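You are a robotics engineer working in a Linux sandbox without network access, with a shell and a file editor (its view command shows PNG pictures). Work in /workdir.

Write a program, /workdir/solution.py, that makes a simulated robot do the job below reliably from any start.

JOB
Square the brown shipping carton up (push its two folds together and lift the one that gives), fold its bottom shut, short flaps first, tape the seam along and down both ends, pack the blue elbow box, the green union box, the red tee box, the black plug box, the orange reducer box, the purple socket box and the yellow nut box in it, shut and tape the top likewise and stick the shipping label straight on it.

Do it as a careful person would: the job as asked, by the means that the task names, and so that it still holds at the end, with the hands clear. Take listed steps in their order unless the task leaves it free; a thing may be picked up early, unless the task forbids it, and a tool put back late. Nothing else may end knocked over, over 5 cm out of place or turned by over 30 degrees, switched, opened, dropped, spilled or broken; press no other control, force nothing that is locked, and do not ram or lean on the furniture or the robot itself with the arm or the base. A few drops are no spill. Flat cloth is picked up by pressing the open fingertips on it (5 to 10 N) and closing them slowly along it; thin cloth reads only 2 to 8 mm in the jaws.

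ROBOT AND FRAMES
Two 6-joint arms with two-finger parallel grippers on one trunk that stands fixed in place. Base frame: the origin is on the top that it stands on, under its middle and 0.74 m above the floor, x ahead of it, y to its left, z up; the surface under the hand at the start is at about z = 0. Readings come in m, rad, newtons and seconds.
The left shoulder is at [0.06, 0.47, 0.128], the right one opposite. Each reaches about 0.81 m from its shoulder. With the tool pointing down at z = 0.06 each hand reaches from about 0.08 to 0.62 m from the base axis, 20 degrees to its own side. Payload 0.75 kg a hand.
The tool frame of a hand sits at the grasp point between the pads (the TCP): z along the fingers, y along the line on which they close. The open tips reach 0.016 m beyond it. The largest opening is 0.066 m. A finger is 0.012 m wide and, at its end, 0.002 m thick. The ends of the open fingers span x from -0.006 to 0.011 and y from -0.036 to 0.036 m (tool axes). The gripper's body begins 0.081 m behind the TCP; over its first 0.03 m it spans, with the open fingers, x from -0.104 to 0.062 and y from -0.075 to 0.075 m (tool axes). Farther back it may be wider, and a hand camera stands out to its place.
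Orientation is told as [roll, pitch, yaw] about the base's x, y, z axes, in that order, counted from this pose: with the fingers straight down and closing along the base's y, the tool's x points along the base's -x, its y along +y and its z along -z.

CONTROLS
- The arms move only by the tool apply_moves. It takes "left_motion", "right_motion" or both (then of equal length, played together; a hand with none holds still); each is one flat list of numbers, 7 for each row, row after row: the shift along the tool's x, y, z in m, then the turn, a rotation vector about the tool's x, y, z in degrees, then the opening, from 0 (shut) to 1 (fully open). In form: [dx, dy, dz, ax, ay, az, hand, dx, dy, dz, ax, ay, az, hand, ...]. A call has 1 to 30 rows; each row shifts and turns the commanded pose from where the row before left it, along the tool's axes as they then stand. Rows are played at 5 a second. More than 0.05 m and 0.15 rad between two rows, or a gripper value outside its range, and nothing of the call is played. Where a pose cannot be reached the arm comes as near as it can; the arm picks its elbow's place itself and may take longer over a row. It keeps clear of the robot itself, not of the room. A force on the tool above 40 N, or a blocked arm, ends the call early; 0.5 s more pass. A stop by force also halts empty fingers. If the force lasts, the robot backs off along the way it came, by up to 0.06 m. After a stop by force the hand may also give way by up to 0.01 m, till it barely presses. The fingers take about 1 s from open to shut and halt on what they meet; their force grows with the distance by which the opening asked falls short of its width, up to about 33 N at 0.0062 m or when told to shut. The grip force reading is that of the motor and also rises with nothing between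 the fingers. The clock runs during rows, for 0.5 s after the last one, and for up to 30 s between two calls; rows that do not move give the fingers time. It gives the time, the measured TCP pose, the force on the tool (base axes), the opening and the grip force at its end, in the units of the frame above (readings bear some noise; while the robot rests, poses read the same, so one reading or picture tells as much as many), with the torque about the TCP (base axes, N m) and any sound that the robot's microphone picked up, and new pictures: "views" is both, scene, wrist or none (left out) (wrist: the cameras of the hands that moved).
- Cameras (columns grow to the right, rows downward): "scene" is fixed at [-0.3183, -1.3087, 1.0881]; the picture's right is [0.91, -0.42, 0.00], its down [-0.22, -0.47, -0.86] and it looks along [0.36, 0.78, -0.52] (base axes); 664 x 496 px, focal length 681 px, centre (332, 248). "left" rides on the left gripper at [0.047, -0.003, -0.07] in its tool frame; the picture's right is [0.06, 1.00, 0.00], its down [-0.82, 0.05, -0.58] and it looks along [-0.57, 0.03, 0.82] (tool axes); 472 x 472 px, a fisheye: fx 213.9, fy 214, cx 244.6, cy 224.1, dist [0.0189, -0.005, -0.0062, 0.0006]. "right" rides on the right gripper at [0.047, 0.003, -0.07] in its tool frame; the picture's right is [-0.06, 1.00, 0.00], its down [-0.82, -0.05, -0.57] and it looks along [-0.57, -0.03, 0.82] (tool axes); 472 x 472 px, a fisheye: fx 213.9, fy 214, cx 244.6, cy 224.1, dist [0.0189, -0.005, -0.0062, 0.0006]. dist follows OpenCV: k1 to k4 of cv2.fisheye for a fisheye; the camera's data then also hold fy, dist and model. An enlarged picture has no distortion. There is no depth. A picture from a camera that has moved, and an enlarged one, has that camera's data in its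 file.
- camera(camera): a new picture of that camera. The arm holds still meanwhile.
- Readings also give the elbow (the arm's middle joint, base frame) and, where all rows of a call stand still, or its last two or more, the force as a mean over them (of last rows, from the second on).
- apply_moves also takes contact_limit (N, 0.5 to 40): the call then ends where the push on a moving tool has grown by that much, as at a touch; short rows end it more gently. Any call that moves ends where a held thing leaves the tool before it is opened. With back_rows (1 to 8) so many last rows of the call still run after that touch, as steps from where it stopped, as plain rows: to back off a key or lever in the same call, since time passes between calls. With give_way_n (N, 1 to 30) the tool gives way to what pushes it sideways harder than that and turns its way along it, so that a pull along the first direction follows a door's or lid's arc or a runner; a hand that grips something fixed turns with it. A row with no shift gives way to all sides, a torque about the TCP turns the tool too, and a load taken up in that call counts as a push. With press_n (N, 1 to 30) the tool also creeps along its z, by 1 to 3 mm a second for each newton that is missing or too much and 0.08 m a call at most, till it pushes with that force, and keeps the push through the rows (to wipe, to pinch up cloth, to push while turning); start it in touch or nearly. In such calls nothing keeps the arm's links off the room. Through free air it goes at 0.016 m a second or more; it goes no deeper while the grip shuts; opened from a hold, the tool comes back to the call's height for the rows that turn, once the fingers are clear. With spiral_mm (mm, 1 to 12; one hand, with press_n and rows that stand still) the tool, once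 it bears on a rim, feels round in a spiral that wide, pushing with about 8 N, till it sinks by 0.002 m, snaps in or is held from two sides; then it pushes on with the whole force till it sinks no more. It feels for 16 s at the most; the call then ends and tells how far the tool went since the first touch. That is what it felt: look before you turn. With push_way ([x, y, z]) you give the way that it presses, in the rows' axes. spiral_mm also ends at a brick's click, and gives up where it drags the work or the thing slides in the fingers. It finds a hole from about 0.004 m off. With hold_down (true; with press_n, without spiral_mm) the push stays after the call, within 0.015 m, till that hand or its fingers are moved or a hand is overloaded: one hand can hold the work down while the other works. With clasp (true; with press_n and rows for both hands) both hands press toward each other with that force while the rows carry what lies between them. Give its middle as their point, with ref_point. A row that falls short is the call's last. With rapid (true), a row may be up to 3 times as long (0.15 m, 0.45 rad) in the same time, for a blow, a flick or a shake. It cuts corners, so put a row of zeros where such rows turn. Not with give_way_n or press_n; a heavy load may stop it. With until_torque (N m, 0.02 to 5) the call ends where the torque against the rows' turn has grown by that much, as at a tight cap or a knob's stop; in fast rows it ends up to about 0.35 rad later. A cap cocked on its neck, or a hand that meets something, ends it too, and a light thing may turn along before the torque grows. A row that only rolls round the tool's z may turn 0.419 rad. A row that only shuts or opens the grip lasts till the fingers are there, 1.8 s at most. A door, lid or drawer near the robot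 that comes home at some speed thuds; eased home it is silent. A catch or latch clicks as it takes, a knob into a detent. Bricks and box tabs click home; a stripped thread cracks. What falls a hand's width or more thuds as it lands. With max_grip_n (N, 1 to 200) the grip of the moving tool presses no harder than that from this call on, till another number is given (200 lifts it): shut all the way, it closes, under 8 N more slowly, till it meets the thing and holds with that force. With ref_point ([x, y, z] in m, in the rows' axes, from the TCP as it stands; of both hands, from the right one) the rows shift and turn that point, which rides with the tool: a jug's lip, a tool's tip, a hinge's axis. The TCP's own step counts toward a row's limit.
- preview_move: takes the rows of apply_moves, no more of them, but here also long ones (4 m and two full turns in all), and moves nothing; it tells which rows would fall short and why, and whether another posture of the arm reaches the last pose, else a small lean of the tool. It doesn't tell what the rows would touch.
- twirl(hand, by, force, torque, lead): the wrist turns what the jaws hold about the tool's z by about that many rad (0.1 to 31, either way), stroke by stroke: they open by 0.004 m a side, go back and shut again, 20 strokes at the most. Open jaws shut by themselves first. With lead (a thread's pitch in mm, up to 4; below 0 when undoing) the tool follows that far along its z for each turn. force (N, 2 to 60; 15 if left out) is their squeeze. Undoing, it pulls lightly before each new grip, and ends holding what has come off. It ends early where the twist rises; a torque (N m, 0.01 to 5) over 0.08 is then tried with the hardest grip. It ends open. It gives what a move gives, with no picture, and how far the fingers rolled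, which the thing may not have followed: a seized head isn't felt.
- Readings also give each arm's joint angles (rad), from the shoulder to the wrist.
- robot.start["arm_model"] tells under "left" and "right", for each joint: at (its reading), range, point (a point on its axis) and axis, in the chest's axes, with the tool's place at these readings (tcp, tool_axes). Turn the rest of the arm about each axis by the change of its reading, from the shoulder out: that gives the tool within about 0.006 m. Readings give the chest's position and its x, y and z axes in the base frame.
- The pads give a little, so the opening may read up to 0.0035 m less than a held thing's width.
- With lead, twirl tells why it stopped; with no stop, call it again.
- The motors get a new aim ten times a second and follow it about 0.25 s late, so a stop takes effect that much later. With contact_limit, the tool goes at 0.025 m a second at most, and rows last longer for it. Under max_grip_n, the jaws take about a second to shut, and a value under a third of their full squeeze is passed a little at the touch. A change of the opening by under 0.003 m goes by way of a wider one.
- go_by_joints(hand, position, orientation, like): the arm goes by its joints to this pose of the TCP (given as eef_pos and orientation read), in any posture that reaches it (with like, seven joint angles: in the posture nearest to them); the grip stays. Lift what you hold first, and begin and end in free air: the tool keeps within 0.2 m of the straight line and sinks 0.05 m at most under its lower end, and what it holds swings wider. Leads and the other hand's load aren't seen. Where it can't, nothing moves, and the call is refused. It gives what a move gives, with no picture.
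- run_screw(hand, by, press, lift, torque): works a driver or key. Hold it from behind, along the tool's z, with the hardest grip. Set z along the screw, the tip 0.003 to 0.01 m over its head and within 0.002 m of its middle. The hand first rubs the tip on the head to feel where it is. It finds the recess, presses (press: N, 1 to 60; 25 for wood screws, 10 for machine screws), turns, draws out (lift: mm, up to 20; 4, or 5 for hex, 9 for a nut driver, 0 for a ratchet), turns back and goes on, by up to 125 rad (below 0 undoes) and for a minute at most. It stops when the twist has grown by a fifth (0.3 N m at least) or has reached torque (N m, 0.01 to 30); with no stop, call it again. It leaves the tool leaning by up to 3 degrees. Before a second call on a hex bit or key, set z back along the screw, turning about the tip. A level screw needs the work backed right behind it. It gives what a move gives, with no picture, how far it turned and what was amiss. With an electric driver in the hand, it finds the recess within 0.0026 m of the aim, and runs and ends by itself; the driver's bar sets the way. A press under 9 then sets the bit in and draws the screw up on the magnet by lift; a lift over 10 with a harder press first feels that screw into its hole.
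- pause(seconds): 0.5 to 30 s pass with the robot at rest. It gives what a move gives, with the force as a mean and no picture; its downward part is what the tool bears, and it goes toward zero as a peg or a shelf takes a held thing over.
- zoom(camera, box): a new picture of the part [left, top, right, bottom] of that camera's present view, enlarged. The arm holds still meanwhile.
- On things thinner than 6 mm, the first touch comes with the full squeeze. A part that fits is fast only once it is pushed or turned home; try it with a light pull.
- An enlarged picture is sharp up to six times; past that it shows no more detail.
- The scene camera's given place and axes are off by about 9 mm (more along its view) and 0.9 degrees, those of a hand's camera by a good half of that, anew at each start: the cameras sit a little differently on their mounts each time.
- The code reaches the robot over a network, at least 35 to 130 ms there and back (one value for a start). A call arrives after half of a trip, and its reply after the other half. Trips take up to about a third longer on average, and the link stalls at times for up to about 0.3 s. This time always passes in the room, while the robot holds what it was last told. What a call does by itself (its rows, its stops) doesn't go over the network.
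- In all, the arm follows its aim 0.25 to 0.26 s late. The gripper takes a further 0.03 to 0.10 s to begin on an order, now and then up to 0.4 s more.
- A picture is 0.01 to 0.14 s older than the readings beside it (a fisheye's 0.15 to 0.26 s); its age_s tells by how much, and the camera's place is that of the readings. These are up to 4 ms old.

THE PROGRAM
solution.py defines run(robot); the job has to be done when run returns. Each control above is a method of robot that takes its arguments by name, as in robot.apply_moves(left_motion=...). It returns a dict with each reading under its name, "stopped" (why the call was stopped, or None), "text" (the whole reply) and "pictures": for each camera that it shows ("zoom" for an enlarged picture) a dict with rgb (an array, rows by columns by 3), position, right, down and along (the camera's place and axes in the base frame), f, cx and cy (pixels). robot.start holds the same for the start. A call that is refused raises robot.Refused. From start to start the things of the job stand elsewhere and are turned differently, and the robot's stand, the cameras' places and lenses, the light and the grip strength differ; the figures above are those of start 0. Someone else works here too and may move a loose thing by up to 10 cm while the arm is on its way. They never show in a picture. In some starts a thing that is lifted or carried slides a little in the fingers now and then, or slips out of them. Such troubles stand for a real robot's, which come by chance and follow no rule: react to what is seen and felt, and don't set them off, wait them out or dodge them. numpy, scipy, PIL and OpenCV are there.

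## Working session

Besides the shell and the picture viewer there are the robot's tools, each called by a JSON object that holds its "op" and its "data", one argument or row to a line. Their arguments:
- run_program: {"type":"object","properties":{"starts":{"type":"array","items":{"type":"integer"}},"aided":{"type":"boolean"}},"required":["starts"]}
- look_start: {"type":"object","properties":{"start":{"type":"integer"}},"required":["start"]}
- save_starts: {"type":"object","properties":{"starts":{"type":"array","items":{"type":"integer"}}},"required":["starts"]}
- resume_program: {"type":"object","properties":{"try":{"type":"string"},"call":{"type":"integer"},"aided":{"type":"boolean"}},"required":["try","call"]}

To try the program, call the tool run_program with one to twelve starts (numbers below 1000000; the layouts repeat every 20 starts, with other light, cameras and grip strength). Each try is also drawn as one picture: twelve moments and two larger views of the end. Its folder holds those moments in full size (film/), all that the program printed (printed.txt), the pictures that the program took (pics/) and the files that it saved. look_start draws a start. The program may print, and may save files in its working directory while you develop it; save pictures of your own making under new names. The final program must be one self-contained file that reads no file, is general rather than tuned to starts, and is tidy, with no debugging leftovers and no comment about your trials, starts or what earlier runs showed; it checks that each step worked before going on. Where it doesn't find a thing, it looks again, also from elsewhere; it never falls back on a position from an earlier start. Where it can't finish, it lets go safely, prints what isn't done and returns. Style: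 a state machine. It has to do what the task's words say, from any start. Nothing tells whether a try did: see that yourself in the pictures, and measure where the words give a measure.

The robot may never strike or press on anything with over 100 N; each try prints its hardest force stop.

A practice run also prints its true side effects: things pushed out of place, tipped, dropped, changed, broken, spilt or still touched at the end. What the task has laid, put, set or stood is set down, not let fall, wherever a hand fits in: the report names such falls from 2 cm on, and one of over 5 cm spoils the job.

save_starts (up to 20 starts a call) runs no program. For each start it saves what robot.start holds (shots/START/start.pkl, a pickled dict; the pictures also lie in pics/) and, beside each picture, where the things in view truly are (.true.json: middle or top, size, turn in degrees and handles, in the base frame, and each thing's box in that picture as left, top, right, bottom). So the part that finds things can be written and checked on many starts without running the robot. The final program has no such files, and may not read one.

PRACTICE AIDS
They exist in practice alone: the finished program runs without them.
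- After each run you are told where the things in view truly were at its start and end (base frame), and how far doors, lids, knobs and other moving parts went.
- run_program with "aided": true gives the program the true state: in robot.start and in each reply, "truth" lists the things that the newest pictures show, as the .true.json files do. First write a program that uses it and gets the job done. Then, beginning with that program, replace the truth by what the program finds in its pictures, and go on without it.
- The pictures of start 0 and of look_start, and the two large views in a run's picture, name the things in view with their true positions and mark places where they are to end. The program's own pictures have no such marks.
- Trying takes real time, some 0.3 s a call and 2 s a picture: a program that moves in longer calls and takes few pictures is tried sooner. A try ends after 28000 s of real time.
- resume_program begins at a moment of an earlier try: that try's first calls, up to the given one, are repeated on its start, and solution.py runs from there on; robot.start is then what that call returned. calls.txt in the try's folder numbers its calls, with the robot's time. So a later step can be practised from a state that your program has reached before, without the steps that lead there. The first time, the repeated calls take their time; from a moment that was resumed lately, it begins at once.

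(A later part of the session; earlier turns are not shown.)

```bash
cd /workdir && cat src/m_tape.py src/h_handwork.py
```

```text
# ---------------------------------------------------------------- taping

GUN_GRIP, GUN_OPENING, HANDLE = np.array([-0.053, -0.017, 0]), 0.046, 0.024
GUN_IN_HAND = turn(1, 25 * DEG) @ FINGERS_DOWN @ HALF_ROLL
GUN_HELD = as_state(-GUN_IN_HAND.T @ GUN_GRIP, GUN_IN_HAND.T)
GUN_UPRIGHT = np.column_stack([-Z, X, -Y])
GUN_TURNS = [(abs(turned) / 40 + 0.2 * (tip < 0), turned, tip) for turned in (0, 4, -4, 8, -8, 13, -13) for tip in (40, -40)]


class Taping(Folding):
    def gun_grip(self, hand, turned, tip):
        """Take the lying gun by its handle. It is tipped onto its edge at once, where its weight cannot twist it."""
        p, G = self.belief.pose("gun")
        R, point = turn(2, turned * DEG) @ G @ GUN_IN_HAND, p + G @ GUN_GRIP
        return {"hover": [Pose(point - 0.1 * R[:, 2], R, GUN_OPENING)],
                "down": [Pose(point - back * R[:, 2], R, GUN_OPENING) for back in (0.04, 0)],
                "lift": self.gun_lift(Pose(point, R, 0.0), G, tip)}

    @staticmethod
    def gun_lift(pose, G, tip):
        tipped = rot(G[:, 0] * tip * DEG) @ rot(np.sign(G[2, 2]) * G[:, 1] * 8 * DEG) @ pose.R
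        return [Pose(pose.p + 0.004 * Z, pose.R, 0.0), Pose(pose.p + 0.06 * Z, tipped, 0.0), Pose(pose.p + 0.14 * Z, tipped, 0.0)]

    def pick_gun(self):
        arms, belief = self.arms, self.belief
        self.inspect("gun", ["right"])
        script = self.prepare("gun", self.gun_grip, {"right": GUN_TURNS})
        if "gun" not in self.dropped and (self.gun_home is None or norm(belief.pose("gun")[0] - self.gun_left_at) > 0.025):
            self.gun_home = belief.pose("gun")
        script.run("down", step=0.015, slack=0.008)
        arms.grip(right=0.0)
        if not HANDLE - 0.006 < arms.width("right") < HANDLE + 0.003:
            arms.grip(right=GUN_OPENING)
            belief.loosen("gun", JUST_FOUND)
            raise Trouble("the gun's handle was missed")
        arms.hold("gun", "right", np.zeros(6))
        belief.set("gun", GUN_HELD, [0.003, 0.0005, 0.002, 0.004, 0.01, 0.01])
        script.run("lift", step=0.015)

    def doubt_gun(self, angle):
        """The gun can pivot between the pads."""
        state = self.belief["gun"]
        self.belief.loosen("gun", [0.002, 0, 0.002])
        self.belief.stretch("gun", np.r_[cross(Y, state[:3]), 0, 0, 1] * angle * DEG)

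    def gun_return(self, hand, turned, tip):
        p, G = self.gun_home
        G = turn(2, turned * DEG) @ G
        place = self.holding("gun", p, G)
        lift = self.gun_lift(place, G, tip)
        return {"hover": lift[2:], "down": lift[1::-1] + [place], "open": [place._replace(opening=GUN_OPENING)] * 2,
                "leave": [Pose(place.p - 0.1 * place.R[:, 2], place.R, GUN_OPENING)]}

    def put_gun_back(self):
        belief = self.belief
        choices = self.arms.choose(self.options(self.gun_return, {"right": GUN_TURNS}), other=False)
        self.go(choices)
        self.doubt_gun(6)
        self.glance("gun", ["right"])
        turned, tip = choices["right"].option[2]
        script = self.script(self.gun_return, {"right": (turned, tip)})
        script.run("down", step=0.015)
        belief.let_go("gun", JUST_FOUND)
        belief.set("gun", as_state(self.gun_home[0], turn(2, turned * DEG) @ self.gun_home[1]), JUST_FOUND)
        script.run("open", "leave", step=0.02)
        if not self.glance("gun", ["right"]).confirms("gun"):
            self.inspect("gun", ["right"])
        self.gun_left_at = belief.pose("gun")[0]
        self.dropped.discard("gun")

    def stroking(self, hand, flip=0, azimuth=0, aside=0, pitch=45):
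        """The roller runs up the far end, along the seam and down the near end, where the blade cuts the tape.
        The left hand first holds the flaps shut, and then the carton down."""
        site = self.site("left")
        if hand == "right":
            def at(s, z, tilt=0):
                G = site.R @ turn(1, -tilt * DEG) @ GUN_UPRIGHT
                return self.holding("gun", site.top(s, 0, ROLLER_RADIUS + 0.001 + z) - G @ ROLLER, G)

            return {"hover": [at(0.17, 0.06)], "hold": [], "lower": [at(0.15, 0), at(0.141, -0.052)],
                    "touch": [at(0.126, -0.052), at(0.104, -0.052)], "climb": [at(0.106, -0.02), at(0.112, -0.006)],
                    "edge": [at(0.112, 0.003), at(0.1, 0), at(0.075, -0.012)], "aside": [],
                    "along": [at(-0.08, -0.012)], "anchor": [],
                    "over": [at(-0.105, -0.012, 12), at(-0.12, -0.011, 18)],
                    "tilt": [at(-0.127, -0.013, 28), at(-0.125, -0.016, 42), at(-0.116, -0.022, 55)],
                    "down": [at(-0.11, -0.04, 56), at(-0.11, -0.07, 56)],
                    "cut": [at(-0.11, -0.07, 34), at(-0.135, -0.06, 30), at(-0.14, 0.04, 20)],
                    "leave": [at(-0.12, 0.09, 5)]}
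        first = np.clip(self.folds()[0].min(), 42, 90)

        def across(fold, lift=0.0):
            inward, up = swung(fold, 0.055, 0.003)
            return tip_pose(site.by_long(HALF, up + lift + 0.005, 0), site.axes(azimuth, 60, 180 * flip),
                            min(FULL_OPENING, 2 * (HALF - inward) - 0.003))

        def beside(z, out=0.0):
            return tip_pose(site.top(0.02, 0.058 + out, z), site.axes(aside, pitch, 180 * flip), 0.0)

        return {"hover": [across(first, 0.05)],
                "hold": [across(first, 0.01), across(first), across((first + 90) / 2), across(90), across(90, -0.012)],
                "aside": [across(90, 0.02), across(90, 0.06), beside(0.06, 0.025)],
                "anchor": [beside(0.02), beside(-0.013)], "leave": [beside(0.06, 0.025)]}

    STROKES = {"right": [(0,)], "left": [(abs(azimuth) / 150 + abs(aside + 50) / 150 + (pitch - 45) / 150, flip, azimuth, aside, pitch)
                                         for flip in (0, 1) for azimuth in (0, -12) for aside in (-50, -65, -35) for pitch in (45, 57)]}

    def tape(self):
        arms = self.arms
        self.doubt_gun(8)
        script = self.prepare("carton", self.stroking, self.STROKES, UPPER_FLAPS)
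        self.expect_flaps(90, 90, 89, doubt=1, shift=0.006)
        script.run("hold", step=0.01, slack=0.02)
        script.run("lower", step=0.02, slack=0.015)
        arms.heard = ""
        script.run("touch", "climb", "edge", step=0.008)
        script.run("aside", step=0.02)
        script.run("along", "anchor", "over", "tilt", "down", step=0.008)
        script.run("cut", step=0.016)
        script.run("leave", step=0.02)
        self.review()
        if "rip" not in arms.heard or "snap" not in arms.heard or self.folds()[0].min() < 80:
            raise Trouble("the tape did not take")


# ---------------------------------------------------------------- what all the skills share

BENCH_MIDDLE = np.array([0.3, 0.0, 0.0])


def vantage(target, azimuth, pitch, distance, roll=0.0, opening=FULL_OPENING):
    """The pose from which a hand's camera sees a point just clear of the fingers."""
    sight = heading(azimuth, pitch)
    R = rot(sight * roll * DEG) @ frame(sight, heading(azimuth + 90)) @ turn(1, 15 * DEG)
    return Pose(target - distance * sight - R @ CAMERA_AT["left"], R, opening)


def rolled(R, flip):
    return R @ HALF_ROLL if flip else R


class Script:
    """Named stages of poses for one or both hands."""

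    def __init__(self, arms, stages, variants):
        self.arms, self.stages, self.variants = arms, stages, variants

    def run(self, *names, step=0.012, slack=None, must=True):
        """Play stages; slack is how far a hand may be held back at the end of each before it counts as jammed."""
        for name in names:
            paths = {h: stages[name] for h, stages in self.stages.items() if stages.get(name)}
            self.arms.follow(step=step, must=must, **paths)
            if slack and max(norm(self.arms.held_back(h)) for h in paths) > slack:
                raise Trouble(f"a hand jammed at '{name}'")


class Handwork:
    def __init__(self, robot):
        self.robot, self.belief = robot, Belief()
        self.arms = Arms(robot, self.belief)
        self.eyes = Eyes(robot, self.arms)

    def open_to(self, openings):
        changed = {h: opening for h, opening in openings.items()
                   if abs(opening - self.arms.opening[h]) > 0.001 and not self.belief.held_by(h)}
        if changed:
            self.arms.grip(**changed)

    def go(self, choices):
        """Travel to the first poses of the choices. An idle arm that is in the way steps aside."""
        self.open_to({h: choice.option[1][0].opening for h, choice in choices.items()})
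        pace = 0.6 if "gun" in self.belief.holder or "label" in self.belief.holder else 1.0
        goals = {h: choice.start for h, choice in choices.items()}
        for h, choice in choices.items():
            if OTHER[h] not in choices:
                room = Room(self.arms, h)
                if ball_gaps(room.balls(choice.postures, choice.openings), room.other).min() < 0.05:
                    self.rest(OTHER[h])
        try:
            self.arms.travel(pace, **goals)
        except NoPath:
            self.rest(*HANDS)
            self.arms.travel(pace, **goals)

    def rest(self, *hands):
        """Bring hands out of the way, each over its own side of the bench."""
        for h in hands:
            spots = [(0.01 * k, [Pose(np.array([x, y * SIDE[h], z]), turn(1, -lean * DEG) @ FINGERS_DOWN, self.arms.opening[h])])
                     for k, (z, x, y, lean) in enumerate(itertools.product((0.24, 0.3), (0.36, 0.3), (0.42, 0.36), (20, 45)))]
            choice = self.arms.choose({h: spots}, other=False)[h]
            self.arms.travel(0.6 if self.belief.held_by(h) else 1.0, **{h: choice.start})

    def face(self, target, hands, attempt=0, distance=0.3, pitch=45):
        """Turn hand cameras on a point, from another side at each attempt."""
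        options = {}
        for h in hands:
            bearing = azimuth_of(target - SHOULDER[h]) + (0, 30, -30, 55)[attempt % 4] * SIDE[h]
            options[h] = [(abs(aside) / 200 + abs(steeper) / 150 + abs(share - 1),
                           [vantage(target, bearing + aside, min(88, pitch + steeper), share * distance)])
                          for aside in (0, -25, 25, -55, 55) for steeper in (0, 15, -15, 35) for share in (1, 0.8, 1.2)]
        self.go(self.arms.choose(options, other=False))

    def glance(self, name, hands, guesses=()):
        """Look at a thing from where the hands are, and with the scene camera."""
        radius = 0.24 if name in ("carton", "gun") else 0.14
        views = [self.eyes.look(h) for h in hands] + [self.eyes.close_up(self.belief.pose(name)[0], radius)]
        return self.eyes.study(views, guesses=guesses)

    def inspect(self, name, hands=HANDS, guesses=(), pitch=45):
        """Step back and look a thing over; if it does not show, look from elsewhere."""
        for attempt in range(4):
            target = self.belief.pose(name)[0]
            self.face(target + 0.3 * target[2] * Z, hands, attempt, pitch=pitch)
            match = self.glance(name, hands, guesses)
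            if match.confirms(name):
                return match
            self.eyes.tumbled.add(name)
            if name != "carton" and attempt and self.search(name):
                return self.glance(name, hands)
        raise Trouble(f"the {name} is not to be seen")

    def search(self, name):
        """Look the whole bench over for a thing."""
        spots = [np.array([x, y, 0.0]) for y in (0.38, 0.15, -0.2, -0.42) for x in (0.08, 0.25, 0.48)]
        usual = self.belief.pose(name)[0] if name in self.belief else np.array([0.3, 0.35 if name in BOXES else -0.3, 0])
        if self.seen(name, "scene"):
            return True
        for spot in sorted(spots, key=lambda spot: norm(spot - usual)):
            hand = "left" if spot[1] > 0 else "right"
            hand = OTHER[hand] if self.belief.held_by(hand) else hand
            try:
                self.face(spot, [hand], pitch=60)
            except Trouble:
                continue
            if self.seen(name, hand):
                return True
        return False

    def seen(self, name, camera):
        views = [self.eyes.look(camera)]
        return self.eyes.seek(name, views) and self.eyes.study(views).confirms(name)

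    def options(self, maker, variants):
        """Options for Arms.choose from a maker of stages; the two hands' stages are padded to equal length."""
        made = {h: [(cost, maker(h, *variant), variant) for cost, *variant in variants[h]] for h in variants}
        samples = [made[h][0][1] for h in made]
        lengths = {name: max(len(stages.get(name, ())) for stages in samples) for name in max(samples, key=len)}

        def flatten(stages):
            poses = []
            for name, length in lengths.items():
                poses += stages.get(name, [])
                poses += poses[-1:] * (length - len(stages.get(name, ())))
            return poses

        return {h: [(cost, flatten(stages), variant) for cost, stages, variant in made[h]] for h in made}

    def score(self, maker, variants, ignore=(), touch=()):
        """How well the best of the variants suits the arms; -1 if none does."""
        try:
            return min(choice.score for choice in self.arms.choose(self.options(maker, variants), ignore, touch, False).values())
        except Trouble:
            return -1

    def easiest(self, maker, alternatives, ignore=(), touch=()):
        return max(alternatives, key=lambda variants: self.score(maker, variants, ignore, touch))

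    def script(self, maker, variants):
        return Script(self.arms, {h: maker(h, *variant) for h, variant in variants.items()}, variants)

    def prepare(self, name, maker, variants, ignore=(), touch=None):
        """Choose how the hands work on a thing, go to the first poses, and aim anew after a last look.

        The maker gives a hand's stages for a variant; variants lists (cost, *variant) for each hand.
        """
        for _ in range(4):
            choices = self.arms.choose(self.options(maker, variants), ignore, touch or [name], other=False)
            self.go(choices)
            p, R = self.belief.pose(name)
            self.glance(name, list(variants))
            now_p, now_R = self.belief.pose(name)
            if name in self.eyes.unsure:
                self.inspect(name, list(variants))
            elif norm(now_p - p) < 0.015 and norm(rotvec(R.T @ now_R)) < 8 * DEG:
                return self.script(maker, {h: choice.option[2] for h, choice in choices.items()})
        raise Trouble(f"the {name} does not stay in one place")

    def withdraw(self, hand, distance=0.07):
        """Draw a hand back from whatever it is at, by the first way that the arm can go."""
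        pose = self.arms.pose(hand)
        back = -pose.R[:, 2]
        for share, way in itertools.product((1, 0.5), (back + 0.7 * Z, Z, back)):
            try:
                return self.arms.follow(must=False, **{hand: [Pose(pose.p + share * distance * unit(way))]})
            except Trouble:
                continue
        return False

    def bear_down(self, hands, depth, least=0.012):
        """Lower fingertips that are near a surface until their aim lies this deep in it."""
        for _ in range(4):
            lacking = {h: depth - self.arms.held_back(h)[2] for h in hands}
            if max(abs(value) for value in lacking.values()) < 0.0013:
                return
            self.arms.follow(step=0.004, **{h: [Pose(self.arms.pose(h).p - np.clip(value, -least, least) * Z)]
                                            for h, value in lacking.items()})
```

```bash
cd /workdir && cat src/y_job.py src/g_eyes.py
```

```text
# ---------------------------------------------------------------- the job

class Job(Labelling):
    """A state machine: each state does one step, checks it, and names the next state."""

    TRIES = 5

    def __init__(self, robot):
        super().__init__(robot)
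        self.state, self.failures, self.rounds = "survey", collections.Counter(), 0
        self.side, self.taped, self.dropped = "bottom", set(), set()
        self.packed, self.goal_place = self.eyes.stowed, WORK_PLACE
        self.gun_home = self.gun_left_at = None

    def do_survey(self):
        self.survey()
        return "make_room"

    def do_make_room(self):
        self.goal_place = self.best_place(("fold", "tape"), False, boxes=())
        self.make_room()
        return "square"

    def do_square(self):
        if self.belief["carton"][SKEW] < SQUARE_ENOUGH * DEG:
            self.square()
        return "stand_up"

    def do_stand_up(self):
        if abs(self.belief["carton"][4]) > 10 * DEG:
            self.stand_up()
        return "fold"

    def do_fold(self):
        self.rounds += 1
        if self.rounds > 14:
            raise Trouble("the flaps do not stay folded")
        if self.folded():
            self.suit_carton_to("tape")
            return "take_gun"
        self.suit_carton_to("fold", "tape")
        self.fold_next(self.rounds)
        return "fold"

    def do_take_gun(self):
        self.pick_gun()
        return "return_gun" if self.side in self.taped else "tape"

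    def do_tape(self):
        if "gun" not in self.belief.holder:
            return "take_gun"
        self.tape()
        self.taped.add(self.side)
        return "return_gun"

    def do_return_gun(self):
        if "gun" not in self.belief.holder:
            return "take_gun"
        self.put_gun_back()
        return "turn_over" if self.side == "bottom" else "take_label"

    def do_turn_over(self):
        if not self.upright():
            self.goal_place = self.best_place(("fold", "tape"), True)
            self.carry_carton((1, -1))
            return "turn_over"
        self.side, self.rounds = "top", 0
        self.eyes.floors = (0, CARTON_FLOOR, CARTON_FLOOR + BOX_SIZE[2])
        return "splay"

    def do_splay(self):
        self.suit_carton_to("fold", "tape")
        self.bend_long(-85, SPLAYED, hold=10)
        if self.folds()[0].max() > -30:
            raise Trouble("the long flaps do not stay open")
        self.rest("right")
        return "pack"

    def do_pack(self):
        name = next((name for name in BOXES if name not in self.packed), None)
        if name is None:
            self.belief.absent.update(BOXES)
            return "fold"
        if not self.in_carton(name):
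            self.pack_box(name)
        if self.in_carton(name):
            self.packed.append(name)
            self.failures.pop(self.task(), None)
        return "pack"

    def do_take_label(self):
        self.pick_label()
        return "stick_label"

    def do_stick_label(self):
        self.stick_label()
        return "finish"

    def do_finish(self):
        self.rest(*HANDS)
        self.inspect("label")
        self.rest(*HANDS)
        return "done"

    def task(self):
        return f"{self.state} ({self.side})"

    def lose(self, name):
        """A thing has fallen; it may lie anywhere, any way up."""
        hand = self.belief.holder[name]
        self.belief.let_go(name, JUST_FOUND)
        self.belief[name][2] = min(self.belief[name][2], 0.03)
        self.dropped.add(name)
        self.eyes.unsure.add(name)
        self.eyes.tumbled.add(name)
        self.arms.grip(**{hand: FULL_OPENING})

    def recover(self):
        """Get the hands clear after trouble, and doubt what they may have pushed."""
        for h in HANDS:
            if not self.belief.held_by(h) and self.arms.width(h) > self.arms.opening[h] + 0.0015:
                self.arms.grip(**{h: self.arms.width(h) + 0.015})
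        for h in HANDS:
            if Room(self.arms, h).gaps(self.arms.posture(h))[0] < 0.02:
                self.withdraw(h)
        if "carton" in self.belief:
            self.belief.loosen("carton", carton_noise(0.005, 3))
            self.eyes.unsure.add("carton")

    def step(self):
        try:
            if "carton" in self.eyes.unsure and self.state != "survey":
                self.inspect("carton", [h for h in HANDS if not self.belief.held_by(h)], self.eyes.doubts)
            self.state = getattr(self, "do_" + self.state)()
        except (Trouble, self.robot.Refused) as trouble:
            self.failures[self.task()] += 1
            print(f"{self.task()}: {trouble}")
            if isinstance(trouble, Slipped):
                self.lose(trouble.name)
            self.recover()
            if self.failures[self.task()] >= self.TRIES:
                print("Not done:", self.state)
                self.state = "done"

    def run(self):
        while self.state != "done":
            self.step()


def run(robot):
    Job(robot).run()
# ---------------------------------------------------------------- finding and following the things

UNMOVED = np.array([0.0003, 0.0003, 0, 0.2 * DEG, 0, 0])
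JUST_FOUND = np.array([0.007, 0.007, 0.0004, 7 * DEG, 0.002, 0.002])
FOLDED_FLAT, FLAT_LEVEL = 2 * DEG, 0.0066
BOX_STANCES = ((BOX_SIZE[2] / 2, 0, 0), (BOX_SIZE[1] / 2, 90 * DEG, 0), (BOX_SIZE[0] / 2, 0, 89.5 * DEG))


def lying_carton(middle, yaw, skew):
    """The state of the carton on its front wall, with the flaps straight."""
    level = CARD + WIDTH / 2 * np.sin(skew)
    return np.r_[middle[:2], level, yaw, 90 * DEG, 0, skew, np.zeros(8)]


def shows_label(view, state):
    """Whether a box in this state would have a white label on a face that the camera sees."""
    R, steps = attitude(state), np.linspace(-0.7, 0.7, 6)
    eye = (view.p - state[:3]) @ R
    for axis in np.flatnonzero(np.abs(unit(eye)) > 0.3):
        face = np.insert(list(itertools.product(steps, steps)), axis, np.sign(eye[axis]), axis=1)
        brightness = view.sample(view.pixels(state[:3] + face * BOX_SIZE / 2 @ R.T)[None]).min(axis=2)
        if (brightness > 0.55).mean() > 0.3:
            return True
    return False


class Eyes:
    """Takes pictures and keeps the estimate in step with them."""

    def __init__(self, robot, arms):
        self.robot, self.arms, self.belief = robot, arms, arms.belief
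        self.white, self.whole = {}, {}
        self.tumbled, self.unsure, self.doubts = set(), set(), []
        self.stowed, self.floors = [], (0,)

    def view(self, camera, picture):
        if camera != "scene" and picture.get("model") == "fisheye":
            self.arms.settle(camera, picture)
        balls = np.vstack([self.arms.balls(h)[:ARM_BALLS - 1 if h == camera else LOAD.start] for h in HANDS])
        view = View(picture, camera, self.belief, balls, self.white.get(camera))
        self.white[camera] = view.white
        self.whole.setdefault(camera, view)
        return view

    def look(self, camera):
        return self.view(camera, self.robot.camera(camera=camera)["pictures"][camera])

    def close_up(self, point, radius, camera="scene"):
        """An enlarged picture of a ball of space."""
        whole = self.whole[camera]
        whole.place()
        half = np.minimum(whole.focal[0] * radius / norm(point - whole.p), whole.size[1] / 2) * whole.size / whole.size[1]
        centre = np.clip(whole.pixels(np.asarray(point, float)), half, whole.size - half)
        box = np.round(np.r_[centre - half, centre + half]).astype(int).tolist()
        return self.view(camera, self.robot.zoom(camera=camera, box=box)["pictures"]["zoom"])

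    def study(self, views, fingers=False, guesses=()):
        """Refine the whole estimate. What is not where it should be is searched for in the same pictures."""
        belief = self.belief
        names = [n for n in belief.things() if n in THINGS or fingers and n.split()[0] in [v.camera for v in views]]
        for name in names:
            if name in THINGS and name != "leaflet":
                belief.loosen(name, UNMOVED)
        before = belief.snapshot()
        match = fit_edges(views, names)
        lost = [n for n in names if match.denies(n) or n in ("carton", "gun") and match.flaws(n) or n == "carton" and guesses]
        lost = [n for n in lost if n not in self.stowed and n not in belief.holder]
        if lost:
            belief.restore(before)
            for name in lost:
                if not (self.seek_carton(views, guesses) if name == "carton" else self.seek(name, views)):
                    names.remove(name)
                    self.unsure.add(name)
            match = fit_edges(views, names) if names else Match()
        self.unsure -= {name for name in names if match.confirms(name)}
        if match.confirms("carton"):
            self.doubts = []
        return match

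    def trial(self, name, state, spread, views, alone=False):
        """How well a thing's outline can be fitted from one starting state; the estimate stays as it is."""
        belief = self.belief
        before, absent = belief.snapshot(), set(belief.absent)
        if alone:
            belief.cov[:] = 0
        belief.set(name, state, spread)
        seen, matched = fit_edges(views, [name], rounds=3).tally(name)
        fitted = belief[name].copy()
        belief.restore(before)
        belief.absent = absent
        for view in views:
            view.place()
        return Trial(matched - 0.8 * (seen - matched), matched >= max(10, 0.6 * seen), fitted)

    def over_carton(self, point):
        p, R = self.belief.pose("carton")
        return (np.abs((point - p) @ R)[:2] < (LENGTH / 2, WIDTH / 2)).all()

    def guesses(self, name, colours):
        """States in which a thing would explain a patch of its colour."""
        if name in BOXES:
            stances = BOX_STANCES if name in self.tumbled else BOX_STANCES[:1]
            return [[(*p[:2], floor + z, yaw, roll, pitch) for z, roll, pitch in stances for yaw in np.arange(4) * np.pi / 4]
                    for floor in self.floors for p, area in colours.patches(name, floor + 0.022)
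                    if 0.0005 < area < 0.007 and p[1] > -0.2 and (floor == 0 or self.over_carton(p))]
        if name == "carton":
            return [[lying_carton(p, yaw * DEG, FOLDED_FLAT) for yaw in (-120, -90, -60)]
                    for p, area in colours.patches("card", FLAT_LEVEL) if area > 0.008]
        if name == "feeder":
            return [[(*p[:2], FEEDER_SIZE[2] / 2, yaw * DEG, 0, 0) for yaw in (-130, -90, -50)]
                    for p, area in colours.patches("slate", 0.04) if 0.002 < area < 0.03]
        if name == "gun":
            turns = itertools.product(range(0, 360, 40), (0, 180)) if name in self.tumbled else [(-35, 0), (0, 0), (35, 0)]
            states = [np.array([0, 0, GUN_WIDTH / 2, yaw * DEG, roll * DEG, 0]) for yaw, roll in turns]
            return [[state + np.r_[(p - attitude(state) @ ROLL) * FLAT, 0, 0, 0] for state in states]
                    for p, area in colours.patches("tape", 0.035) if 0.002 < area < 0.016]
        if name == "leaflet":
            return [[(x, y, 0, 0, 0, 30 * DEG) for x in (0.46, 0.54)] for y in (-0.03, 0.04, 0.11)]
        return []

    def seek(self, name, views):
        """Search each picture for a thing that rests on the bench. Tells whether it was found."""
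        belief = self.belief
        if name in belief.holder or name not in THINGS:
            return False
        reach = {"carton": 0.09, "feeder": 0.05, "leaflet": 0.045}.get(name, 0.02)
        swing = (8 if name == "leaflet" else 22) * DEG
        spread = np.r_[JUST_FOUND, 0.002, np.full(8, 0.004)] if name == "carton" else JUST_FOUND
        anywhere = name not in belief or name in self.unsure or name in self.tumbled
        trials = []
        for view in views:
            colours = ColourMap(view, name)
            groups = [group for group in self.guesses(name, colours) if anywhere or norm(group[0][:2] - belief[name][:2]) < 0.18]
            found = [best_by_colour([colours], group, reach, swing) for group in groups[:8]]
            for state, support, _ in sorted(found, key=lambda f: -f[1] * f[2])[:3 if name == "black" else 2]:
                if support > (0.1 if name == "leaflet" else 0.35):
                    for turned in (0, 45, 90, 135) if name in BOXES else (0,):
                        trial = self.trial(name, state + turned * DEG * np.eye(len(state))[3], spread, [view], alone=True)
                        if trial.good and (name != "black" or shows_label(view, trial.state)):
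                            trials.append((trial, view))
        if trials:
            best, view = max(trials, key=lambda pair: pair[0].score)
            belief.set(name, best.state, spread)
            belief.tie(name, view.p, view.twists())
        return bool(trials)

    def seek_carton(self, views, guesses):
        """Search round the carton's expected state and some others, then for the flaps that do not fit."""
        belief = self.belief
        spread = np.maximum(belief.spread("carton"), np.r_[0.008, 0.008, 0, 4 * DEG, np.zeros(11)])
        starts = [belief["carton"].copy(), *guesses, *self.doubts]
        trials = [self.trial("carton", state, spread, views) for state in starts]
        if not max(trials, key=lambda t: t.score).good:
            maps = [ColourMap(view, "carton") for view in views]
            moved = [best_by_colour(maps, [state], 0.09, 25 * DEG)[0] for state in starts]
            trials += [self.trial("carton", state, spread, views) for state in moved]
        best = max(trials, key=lambda t: t.score)
        before = belief.snapshot()
        belief.set("carton", best.state, spread)
        if belief["carton"][SKEW] > 45 * DEG and abs(belief["carton"][4]) < 20 * DEG:
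            for flap in (FRONT, BACK, RIGHT, LEFT):
                self.seek_flap(views, flap)
            best = self.trial("carton", belief["carton"].copy(), belief.spread("carton"), views)
        if not best.good:
            belief.restore(before)
        return best.good

    def seek_flap(self, views, flap):
        """Try an upper flap at every angle, and take the best if it is clearly better than the expected one."""
        state = self.belief["carton"]

        def support(angle):
            state[UPPER + flap], total = angle, 0.0
            for view in views:
                outline = Outline(view, ["carton"], only=4 + flap)
                if len(outline.point):
                    offsets, strength, hidden = outline.search(8)
                    near = np.abs(offsets) < 1 + 0.003 * view.focal[0] / outline.dist[:, None]
                    met = ((strength > 0.15) & near).any(axis=1)
                    total += met.sum() - 0.7 * (~met & ~hidden & ~outline.alike).sum()
            return total

        expected = state[UPPER + flap]
        angles = np.r_[expected, np.arange(-70, 96, 5) * DEG]
        scores = np.array([support(angle) for angle in angles])
        state[UPPER + flap] = expected
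        if scores.max() > max(scores[0], 0) + 8:
            self.belief.set("carton", [angles[scores.argmax()]], [4 * DEG], first=UPPER + flap)


Trial = collections.namedtuple("Trial", "score good state")
```

```bash
cd /workdir && cat src/c_things.py src/d_belief.py
```

```text
# ---------------------------------------------------------------- models of the things

class Solid:
    """A convex body between a lower and an upper outline, both counter-clockwise about its z."""

    def __init__(self, low, high, colour):
        low, high = np.array(low, float), np.array(high, float)
        k = len(low)
        i = np.arange(k)
        following = (i + 1) % k
        self.normals = np.vstack([unit(np.cross(low[following] - low, high - low)), -Z, Z])
        self.offsets = (self.normals * np.vstack([low, low[0], high[0]])).sum(axis=1)
        self.corners = np.vstack([low, high])
        self.starts = np.vstack([low, low, high])
        self.ends = np.vstack([high, low[following], high[following]])
        self.faces = np.column_stack([np.r_[i, i, i], np.r_[(i - 1) % k, np.full(k, k), np.full(k, k + 1)]])
        self.drawn = np.ones(3 * k, bool)
        self.half = np.abs(self.corners).max(axis=0)
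        self.colour = colour

    def hit(self, origin, rays):
        """How far each ray runs before it enters the solid (inf if it misses), and through which face."""
        slope = rays @ self.normals.T
        slope[np.abs(slope) < 1e-9] = 1e-9
        t = (self.offsets - self.normals @ origin) / slope
        entering = np.where(slope < 0, t, -np.inf)
        face = entering.argmax(axis=1)
        enter = entering[np.arange(len(rays)), face]
        leave = np.where(slope > 0, t, np.inf).min(axis=1)
        return np.where((enter < leave) & (enter > 0), enter, np.inf), face


def rectangle(x0, x1, y0, y1, z):
    return [(x0, y0, z), (x1, y0, z), (x1, y1, z), (x0, y1, z)]


def cuboid(x, y, z, colour, drawn=True):
    solid = Solid(*(rectangle(-x / 2, x / 2, -y / 2, y / 2, level) for level in (-z / 2, z / 2)), colour)
    solid.drawn[:] = drawn
    return solid


def cylinder(radius, length, colour, sides=20):
    ring = radius * turn(2, np.arange(sides) * 2 * np.pi / sides)[:, :, 0]
    return Solid(ring - length / 2 * Z, ring + length / 2 * Z, colour)


def attitude(state):
    """Axes of a state that begins x, y, z, yaw, roll, pitch."""
    return turn(2, state[3]) @ turn(1, state[5]) @ turn(0, state[4])


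def as_state(p, R):
    return np.r_[p, np.arctan2(R[1, 0], R[0, 0]), np.arctan2(R[2, 1], R[2, 2]), -np.arcsin(np.clip(R[2, 0], -1, 1))]


class Rigid:
    """Solids fixed to one another; the state is x, y, z, yaw, roll, pitch."""

    def __init__(self, *parts):
        self.solids = [solid for solid, _ in parts]
        self.places = np.array([place for _, place in parts], float)

    def place(self, state):
        R = attitude(state)
        return np.repeat(R[None], len(self.solids), axis=0), state[:3] + self.places @ R.T


LENGTH, WIDTH, CARD, FLAP = 0.22, 0.15, 0.004, 0.075
LONG_HINGE, SHORT_HINGE = 0.0507, 0.047
SKEW, UPPER, LOWER = 6, 7, 11
FRONT, RIGHT, BACK, LEFT = range(4)
ON_FLAPS, ON_BOTTOM, CARTON_FLOOR = LONG_HINGE + FLAP, LONG_HINGE + CARD / 2, 2 * CARD


class Carton:
    """Four hinged walls and eight flaps.

    The state goes on with the angle between the front and the end walls, and the folds of the
    upper and the lower flaps (inward is positive) in the order front, right, back, left.
    The carton's x runs along the seam and its z toward the upper flaps.
    """

    def __init__(self):
        self.hinges = np.array([LONG_HINGE, SHORT_HINGE] * 2)
        walls = [cuboid(span, CARD, 2 * h, "card") for span, h in zip([LENGTH, WIDTH] * 2, self.hinges)]
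        flaps = [cuboid(span, CARD, FLAP, "card") for span in [LENGTH, WIDTH - 0.006] * 2]
        self.solids = walls + flaps + flaps

    @staticmethod
    def folds(skew):
        across = WIDTH / 2 * np.array([np.cos(skew), np.sin(skew), 0])
        return np.array([i * LENGTH / 2 * X + j * across for i, j in ((-1, -1), (1, -1), (1, 1), (-1, 1))])

    def place(self, state):
        folds = self.folds(state[SKEW])
        following = folds[[1, 2, 3, 0]]
        along = unit(following - folds)
        inward = np.column_stack([-along[:, 1], along[:, 0], np.zeros(4)])
        middles = (folds + following) / 2 - CARD / 2 * inward
        axes, centres = [np.stack([along, inward, np.tile(Z, (4, 1))], axis=2)], [middles]
        for first, up in ((UPPER, 1), (LOWER, -1)):
            c, s = np.cos(state[first:first + 4, None]), np.sin(state[first:first + 4, None])
            outward = c * up * Z + s * inward
            axes.append(np.stack([up * along, c * inward - s * up * Z, outward], axis=2))
            centres.append(middles + up * self.hinges[:, None] * Z + FLAP / 2 * outward)
        R = attitude(state)
        return R @ np.concatenate(axes), state[:3] + np.concatenate(centres) @ R.T


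class Fingers:
    """A hand's two fingers in its tool frame; the state is the opening."""

    def __init__(self):
        self.solids = []
        for side in (1, -1):
            root, middle, end = ((x0, x1, *sorted((-0.001 * side, y * side))) for x0, x1, y in
                                 ((-0.022, 0.03, 0.055), (-0.008, 0.016, 0.021), (-0.0005, 0.009, 0.001)))
            front = Solid(rectangle(*middle, -0.02), rectangle(*end, 0.02), "black")
            rear = Solid(rectangle(*root, -0.025), rectangle(*middle, 0.025), "black")
            front.drawn[4:8] = rear.drawn[:] = False
            self.solids += [front, rear]

    @staticmethod
    def place(state):
        y = state[0] / 2 + 0.001
        return np.array([np.eye(3)] * 4), np.array([(0, s * y, TIP - back) for s in (1, -1) for back in (0.02, 0.065)])


BOXES = ("blue", "green", "red", "black", "orange", "purple", "yellow")
BOX_SIZE = np.array([0.06, 0.042, 0.036])
FEEDER_SIZE, LABEL_ON_FEEDER = np.array([0.117, 0.1065, 0.073]), np.array([0, -0.026, 0.039])
LABEL_WIDTH, LABEL_LENGTH = 0.076, 0.114
ROLL, ROLLER = np.array([0.035, 0.0095, 0]), np.array([0.1415, -0.0495, 0])
ROLLER_RADIUS, GUN_WIDTH = 0.012, 0.058

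MODELS = {name: Rigid((cuboid(*BOX_SIZE, name), (0, 0, 0))) for name in BOXES}
MODELS["carton"] = Carton()
MODELS["left fingers"] = MODELS["right fingers"] = Fingers()
FEEDER_BODY, SHEET = (cuboid(*FEEDER_SIZE, "slate"), (0, 0.0043, 0)), cuboid(LABEL_WIDTH, LABEL_LENGTH, 0.001, "paper")
MODELS["feeder"], MODELS["bare feeder"] = Rigid(FEEDER_BODY, (SHEET, LABEL_ON_FEEDER)), Rigid(FEEDER_BODY)
MODELS["label"] = Rigid((SHEET, (0, 0, 0)))
MODELS["leaflet"] = Rigid((cuboid(0.1, 0.42, 0.302, "", False), (0.05, 0, 0.156)),
                          (cuboid(0.001, 0.099, 0.067, "card"), (-0.001, -0.1025, 0.0505)),
                          (cuboid(0.001, 0.08, 0.045, "card", False), (-0.001, 0.1, 0.055)),
                          (cuboid(0.001, 0.05, 0.035, "card", False), (-0.001, 0.151, 0.224)))
MODELS["gun"] = Rigid((cuboid(0.1235, 0.024, 0.034, "red"), (-0.092, -0.017, 0)),
                      (cylinder(0.053, 0.048, "tape"), ROLL),
                      (cylinder(0.037, 0.054, "red"), ROLL),
                      (cylinder(ROLLER_RADIUS, 0.052, "black", 12), ROLLER))

THINGS = ("carton", "gun", "feeder", "leaflet", *BOXES, "label", "bare feeder")
MASS = {"gun": 0.35, **dict.fromkeys(BOXES, 0.05)}
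CARRIED_BALLS = {name: np.array([[-0.013, 0, 0, 0.029], [0.013, 0, 0, 0.029]]) for name in BOXES}
CARRIED_BALLS["label"] = np.array([[0, -0.025, -0.005, 0.04], [0, 0.015, -0.04, 0.045]])
CARRIED_BALLS["gun"] = np.array([[-0.138, -0.017, 0, 0.02], [-0.1, -0.017, 0, 0.02],
                                 *([*(ROLL + 0.024 * heading(azimuth)), 0.038] for azimuth in range(0, 360, 72)),
                                 [0.1, -0.025, 0, 0.028], *([*ROLLER[:2], z, 0.013] for z in (-0.016, 0.016))])


def fixture(centre, size, lean=0.0):
    return cuboid(*size, ""), turn(1, lean), np.array(centre, float)


POLE = [fixture((-0.082, 0, 0.36), (0.042, 0.042, 0.68), -0.273), fixture((0, 0, 0.045), (0.09, 0.09, 0.09))]
ARM_BASE = {h: [fixture(SHOULDER[h] - 0.043 * Z, (0.1, 0.1, 0.17)), fixture(SHOULDER[h] - 0.11 * Z, (0.19, 0.19, 0.036)),
                fixture(SHOULDER[h] - [0.14, 0, 0.088], (0.14, 0.11, 0.08))] for h in HANDS}
FIXTURES = POLE + ARM_BASE["left"] + ARM_BASE["right"]


# ---------------------------------------------------------------- estimate

OFFSET, FLEX, DRIFT, BASE, MOUNT = (slice(6 * i, 6 * i + 6) for i in range(5))
ARM_SPREAD = np.r_[np.array([1, 1, 1, 2.5, 2, 2]) * DEG, 0, 0.002, 0.003, 0.01, 0.01, 0.01,
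                   np.array([0.08, 0.08, 0.1, 0.15, 0.15, 0.15]) * DEG,
                   [0.5 * DEG] * 3, [0.004] * 3, [0.4 * DEG] * 3, [0.0035] * 3]
CAMERA_AT = {h: np.array([0.047, -0.003 * SIDE[h], -0.0695]) for h in HANDS}
CAMERA_AXES = {h: frame([-0.574, 0.0344 * SIDE[h], 0.818], [-0.819, 0.049 * SIDE[h], -0.575]) for h in HANDS}


def twists(axes, points):
    """Columns (spin, shift at the origin) for turning about each axis through its point."""
    return np.vstack([np.transpose(axes), np.cross(points, axes).T])


def free_twists(R, p):
    """Columns for turning about, and then shifting along, the axes R at the point p."""
    return np.hstack([twists(R.T, np.tile(p, (3, 1))), np.vstack([np.zeros((3, 3)), R])])


class Belief:
    """One Gaussian over the things' states, the arms' reading errors and the cameras' mounts."""

    def __init__(self):
        self.mean, self.cov, self.slot = np.zeros(0), np.zeros((0, 0)), {}
        self.holder = {}
        self.load = {h: 0.0 for h in HANDS}
        self.read = {h: np.zeros(6) for h in HANDS}
        self.absent = set()
        for name in THINGS:
            size = LOWER + 4 if name == "carton" else 6
            self.set(name, np.zeros(size), np.zeros(size))
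        self.absent = set(THINGS)
        for h in HANDS:
            self.set(h, np.zeros(len(ARM_SPREAD)), ARM_SPREAD)
            self.set(h + " fingers", [FULL_OPENING], [0.0003])
            self.holder[h + " fingers"] = h
        self.set("scene", np.zeros(6), [0.8 * DEG] * 3 + [0.009] * 3)

    def __getitem__(self, name):
        return self.mean[self.slot[name]]

    def __contains__(self, name):
        return name in self.slot and name not in self.absent

    def things(self):
        return [name for name in self.slot if name in MODELS and name not in self.absent]

    def set(self, name, values, spread, first=0):
        """Start a state (or its entries from first on) afresh."""
        if name not in self.slot:
            self.slot[name] = slice(len(self.mean), len(self.mean) + len(values))
            self.mean, self.cov = np.pad(self.mean, (0, len(values))), np.pad(self.cov, (0, len(values)))
        self.absent.discard(name)
        i = self.slot[name].start + first + np.arange(len(values))
        self.mean[i] = values
        self.cov[i, :] = self.cov[:, i] = 0
        self.cov[i, i] = np.square(spread)

    def loosen(self, name, spread, first=0):
        i = self.slot[name].start + first + np.arange(len(spread))
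        self.cov[i, i] += np.square(spread)

    def stretch(self, name, direction):
        """Allow for one more unknown change, which moves the first entries of a state together."""
        i = self.slot[name].start + np.arange(len(direction))
        self.cov[np.ix_(i, i)] += np.outer(direction, direction)

    def tie(self, name, eye, twists):
        """A thing found on the bench in one picture is off by as much as that picture's camera."""
        p, i = self[name][:3], self.slot[name].start + np.arange(4)
        shift, sight = np.cross(twists[:3].T, p).T + twists[3:], p - eye
        G = np.vstack([shift - np.outer(sight / min(sight[2], -0.3 * norm(sight)), shift[2]), twists[2]]) * [[1], [1], [0], [1]]
        shared = G @ self.cov
        self.cov[i, :] += shared
        self.cov[:, i] += shared.T
        self.cov[np.ix_(i, i)] += shared @ G.T

    def take_up(self, name, hand, spread):
        """From now on a thing's state is told in a hand's tool frame."""
        (p, R), (tool_p, tool_R) = self.pose(name), self.tool(hand)
        self.set(name, as_state((p - tool_p) @ tool_R, tool_R.T @ R), spread)
        self.holder[name], self.load[hand] = hand, MASS.get(name, 0.0)

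    def let_go(self, name, spread):
        self.set(name, as_state(*self.pose(name)), spread)
        self.load[self.holder.pop(name)] = 0.0

    def held_by(self, hand):
        return next((name for name, holder in self.holder.items() if holder == hand and name in THINGS), None)

    def spread(self, name):
        return np.sqrt(np.diag(self.cov)[self.slot[name]])

    def note_posture(self, hand, q):
        """The part of an arm's error that no model explains fades as its joints travel."""
        keep = np.exp(-np.abs(q - self.read[hand]).sum() / 1.5)
        i = np.arange(len(self.mean))[self.slot[hand]][DRIFT]
        self.mean[i] *= keep
        self.cov[i, :] *= keep
        self.cov[:, i] *= keep
        self.cov[i, i] += (1 - keep ** 2) * ARM_SPREAD[DRIFT] ** 2
        self.read[hand] = q

    def joint_error(self, hand, q):
        """True minus read joint angles."""
        e = self[hand]
        return e[OFFSET] + e[FLEX] * gravity_torques(hand, q, self.load[hand]) + e[DRIFT]

    def base(self, hand):
        """Turn and shift that take the arm's nominal place to its true one."""
        e = self[hand][BASE]
        R = rot(e[:3])
        return R, SHOULDER[hand] + e[3:] - R @ SHOULDER[hand]

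    def true_joints(self, hand):
        return self.read[hand] + self.joint_error(hand, self.read[hand])

    def tool(self, hand):
        """The true pose of a TCP."""
        p, R = forward(hand, self.true_joints(hand))
        base_R, base_p = self.base(hand)
        return base_R @ p + base_p, base_R @ R

    def tool_twists(self, hand):
        """How the true tool moves with every entry of the estimate."""
        elbow, wrist, _, frames = links(hand, self.true_joints(hand))
        joints = twists([F[:, k] for F, k in zip(frames, JOINT_AXES)], [SHOULDER[hand]] * 2 + [elbow] + [wrist] * 3)
        J = np.zeros((6, len(self.mean)))
        own = J[:, self.slot[hand]]
        own[:, OFFSET] = own[:, DRIFT] = joints
        own[:, FLEX] = joints * gravity_torques(hand, self.read[hand], self.load[hand])
        own[:, BASE] = free_twists(np.eye(3), SHOULDER[hand])
        return J

    def parts(self, name, state=None):
        """Axes and centres of a thing's solids in the base frame."""
        axes, centres = MODELS[name].place(self[name] if state is None else state)
        if name in self.holder:
            p, R = self.tool(self.holder[name])
            return R @ axes, p + centres @ R.T
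        return axes, centres

    def pose(self, name):
        p, R = self[name][:3].copy(), attitude(self[name])
        if name in self.holder:
            tool_p, tool_R = self.tool(self.holder[name])
            return tool_p + tool_R @ p, tool_R @ R
        return p, R

    def solids(self, names):
        return [part for name in names for part in zip(MODELS[name].solids, *self.parts(name))]

    def snapshot(self):
        return self.mean.copy(), self.cov.copy()

    def restore(self, snapshot):
        self.mean, self.cov = snapshot[0].copy(), snapshot[1].copy()
```

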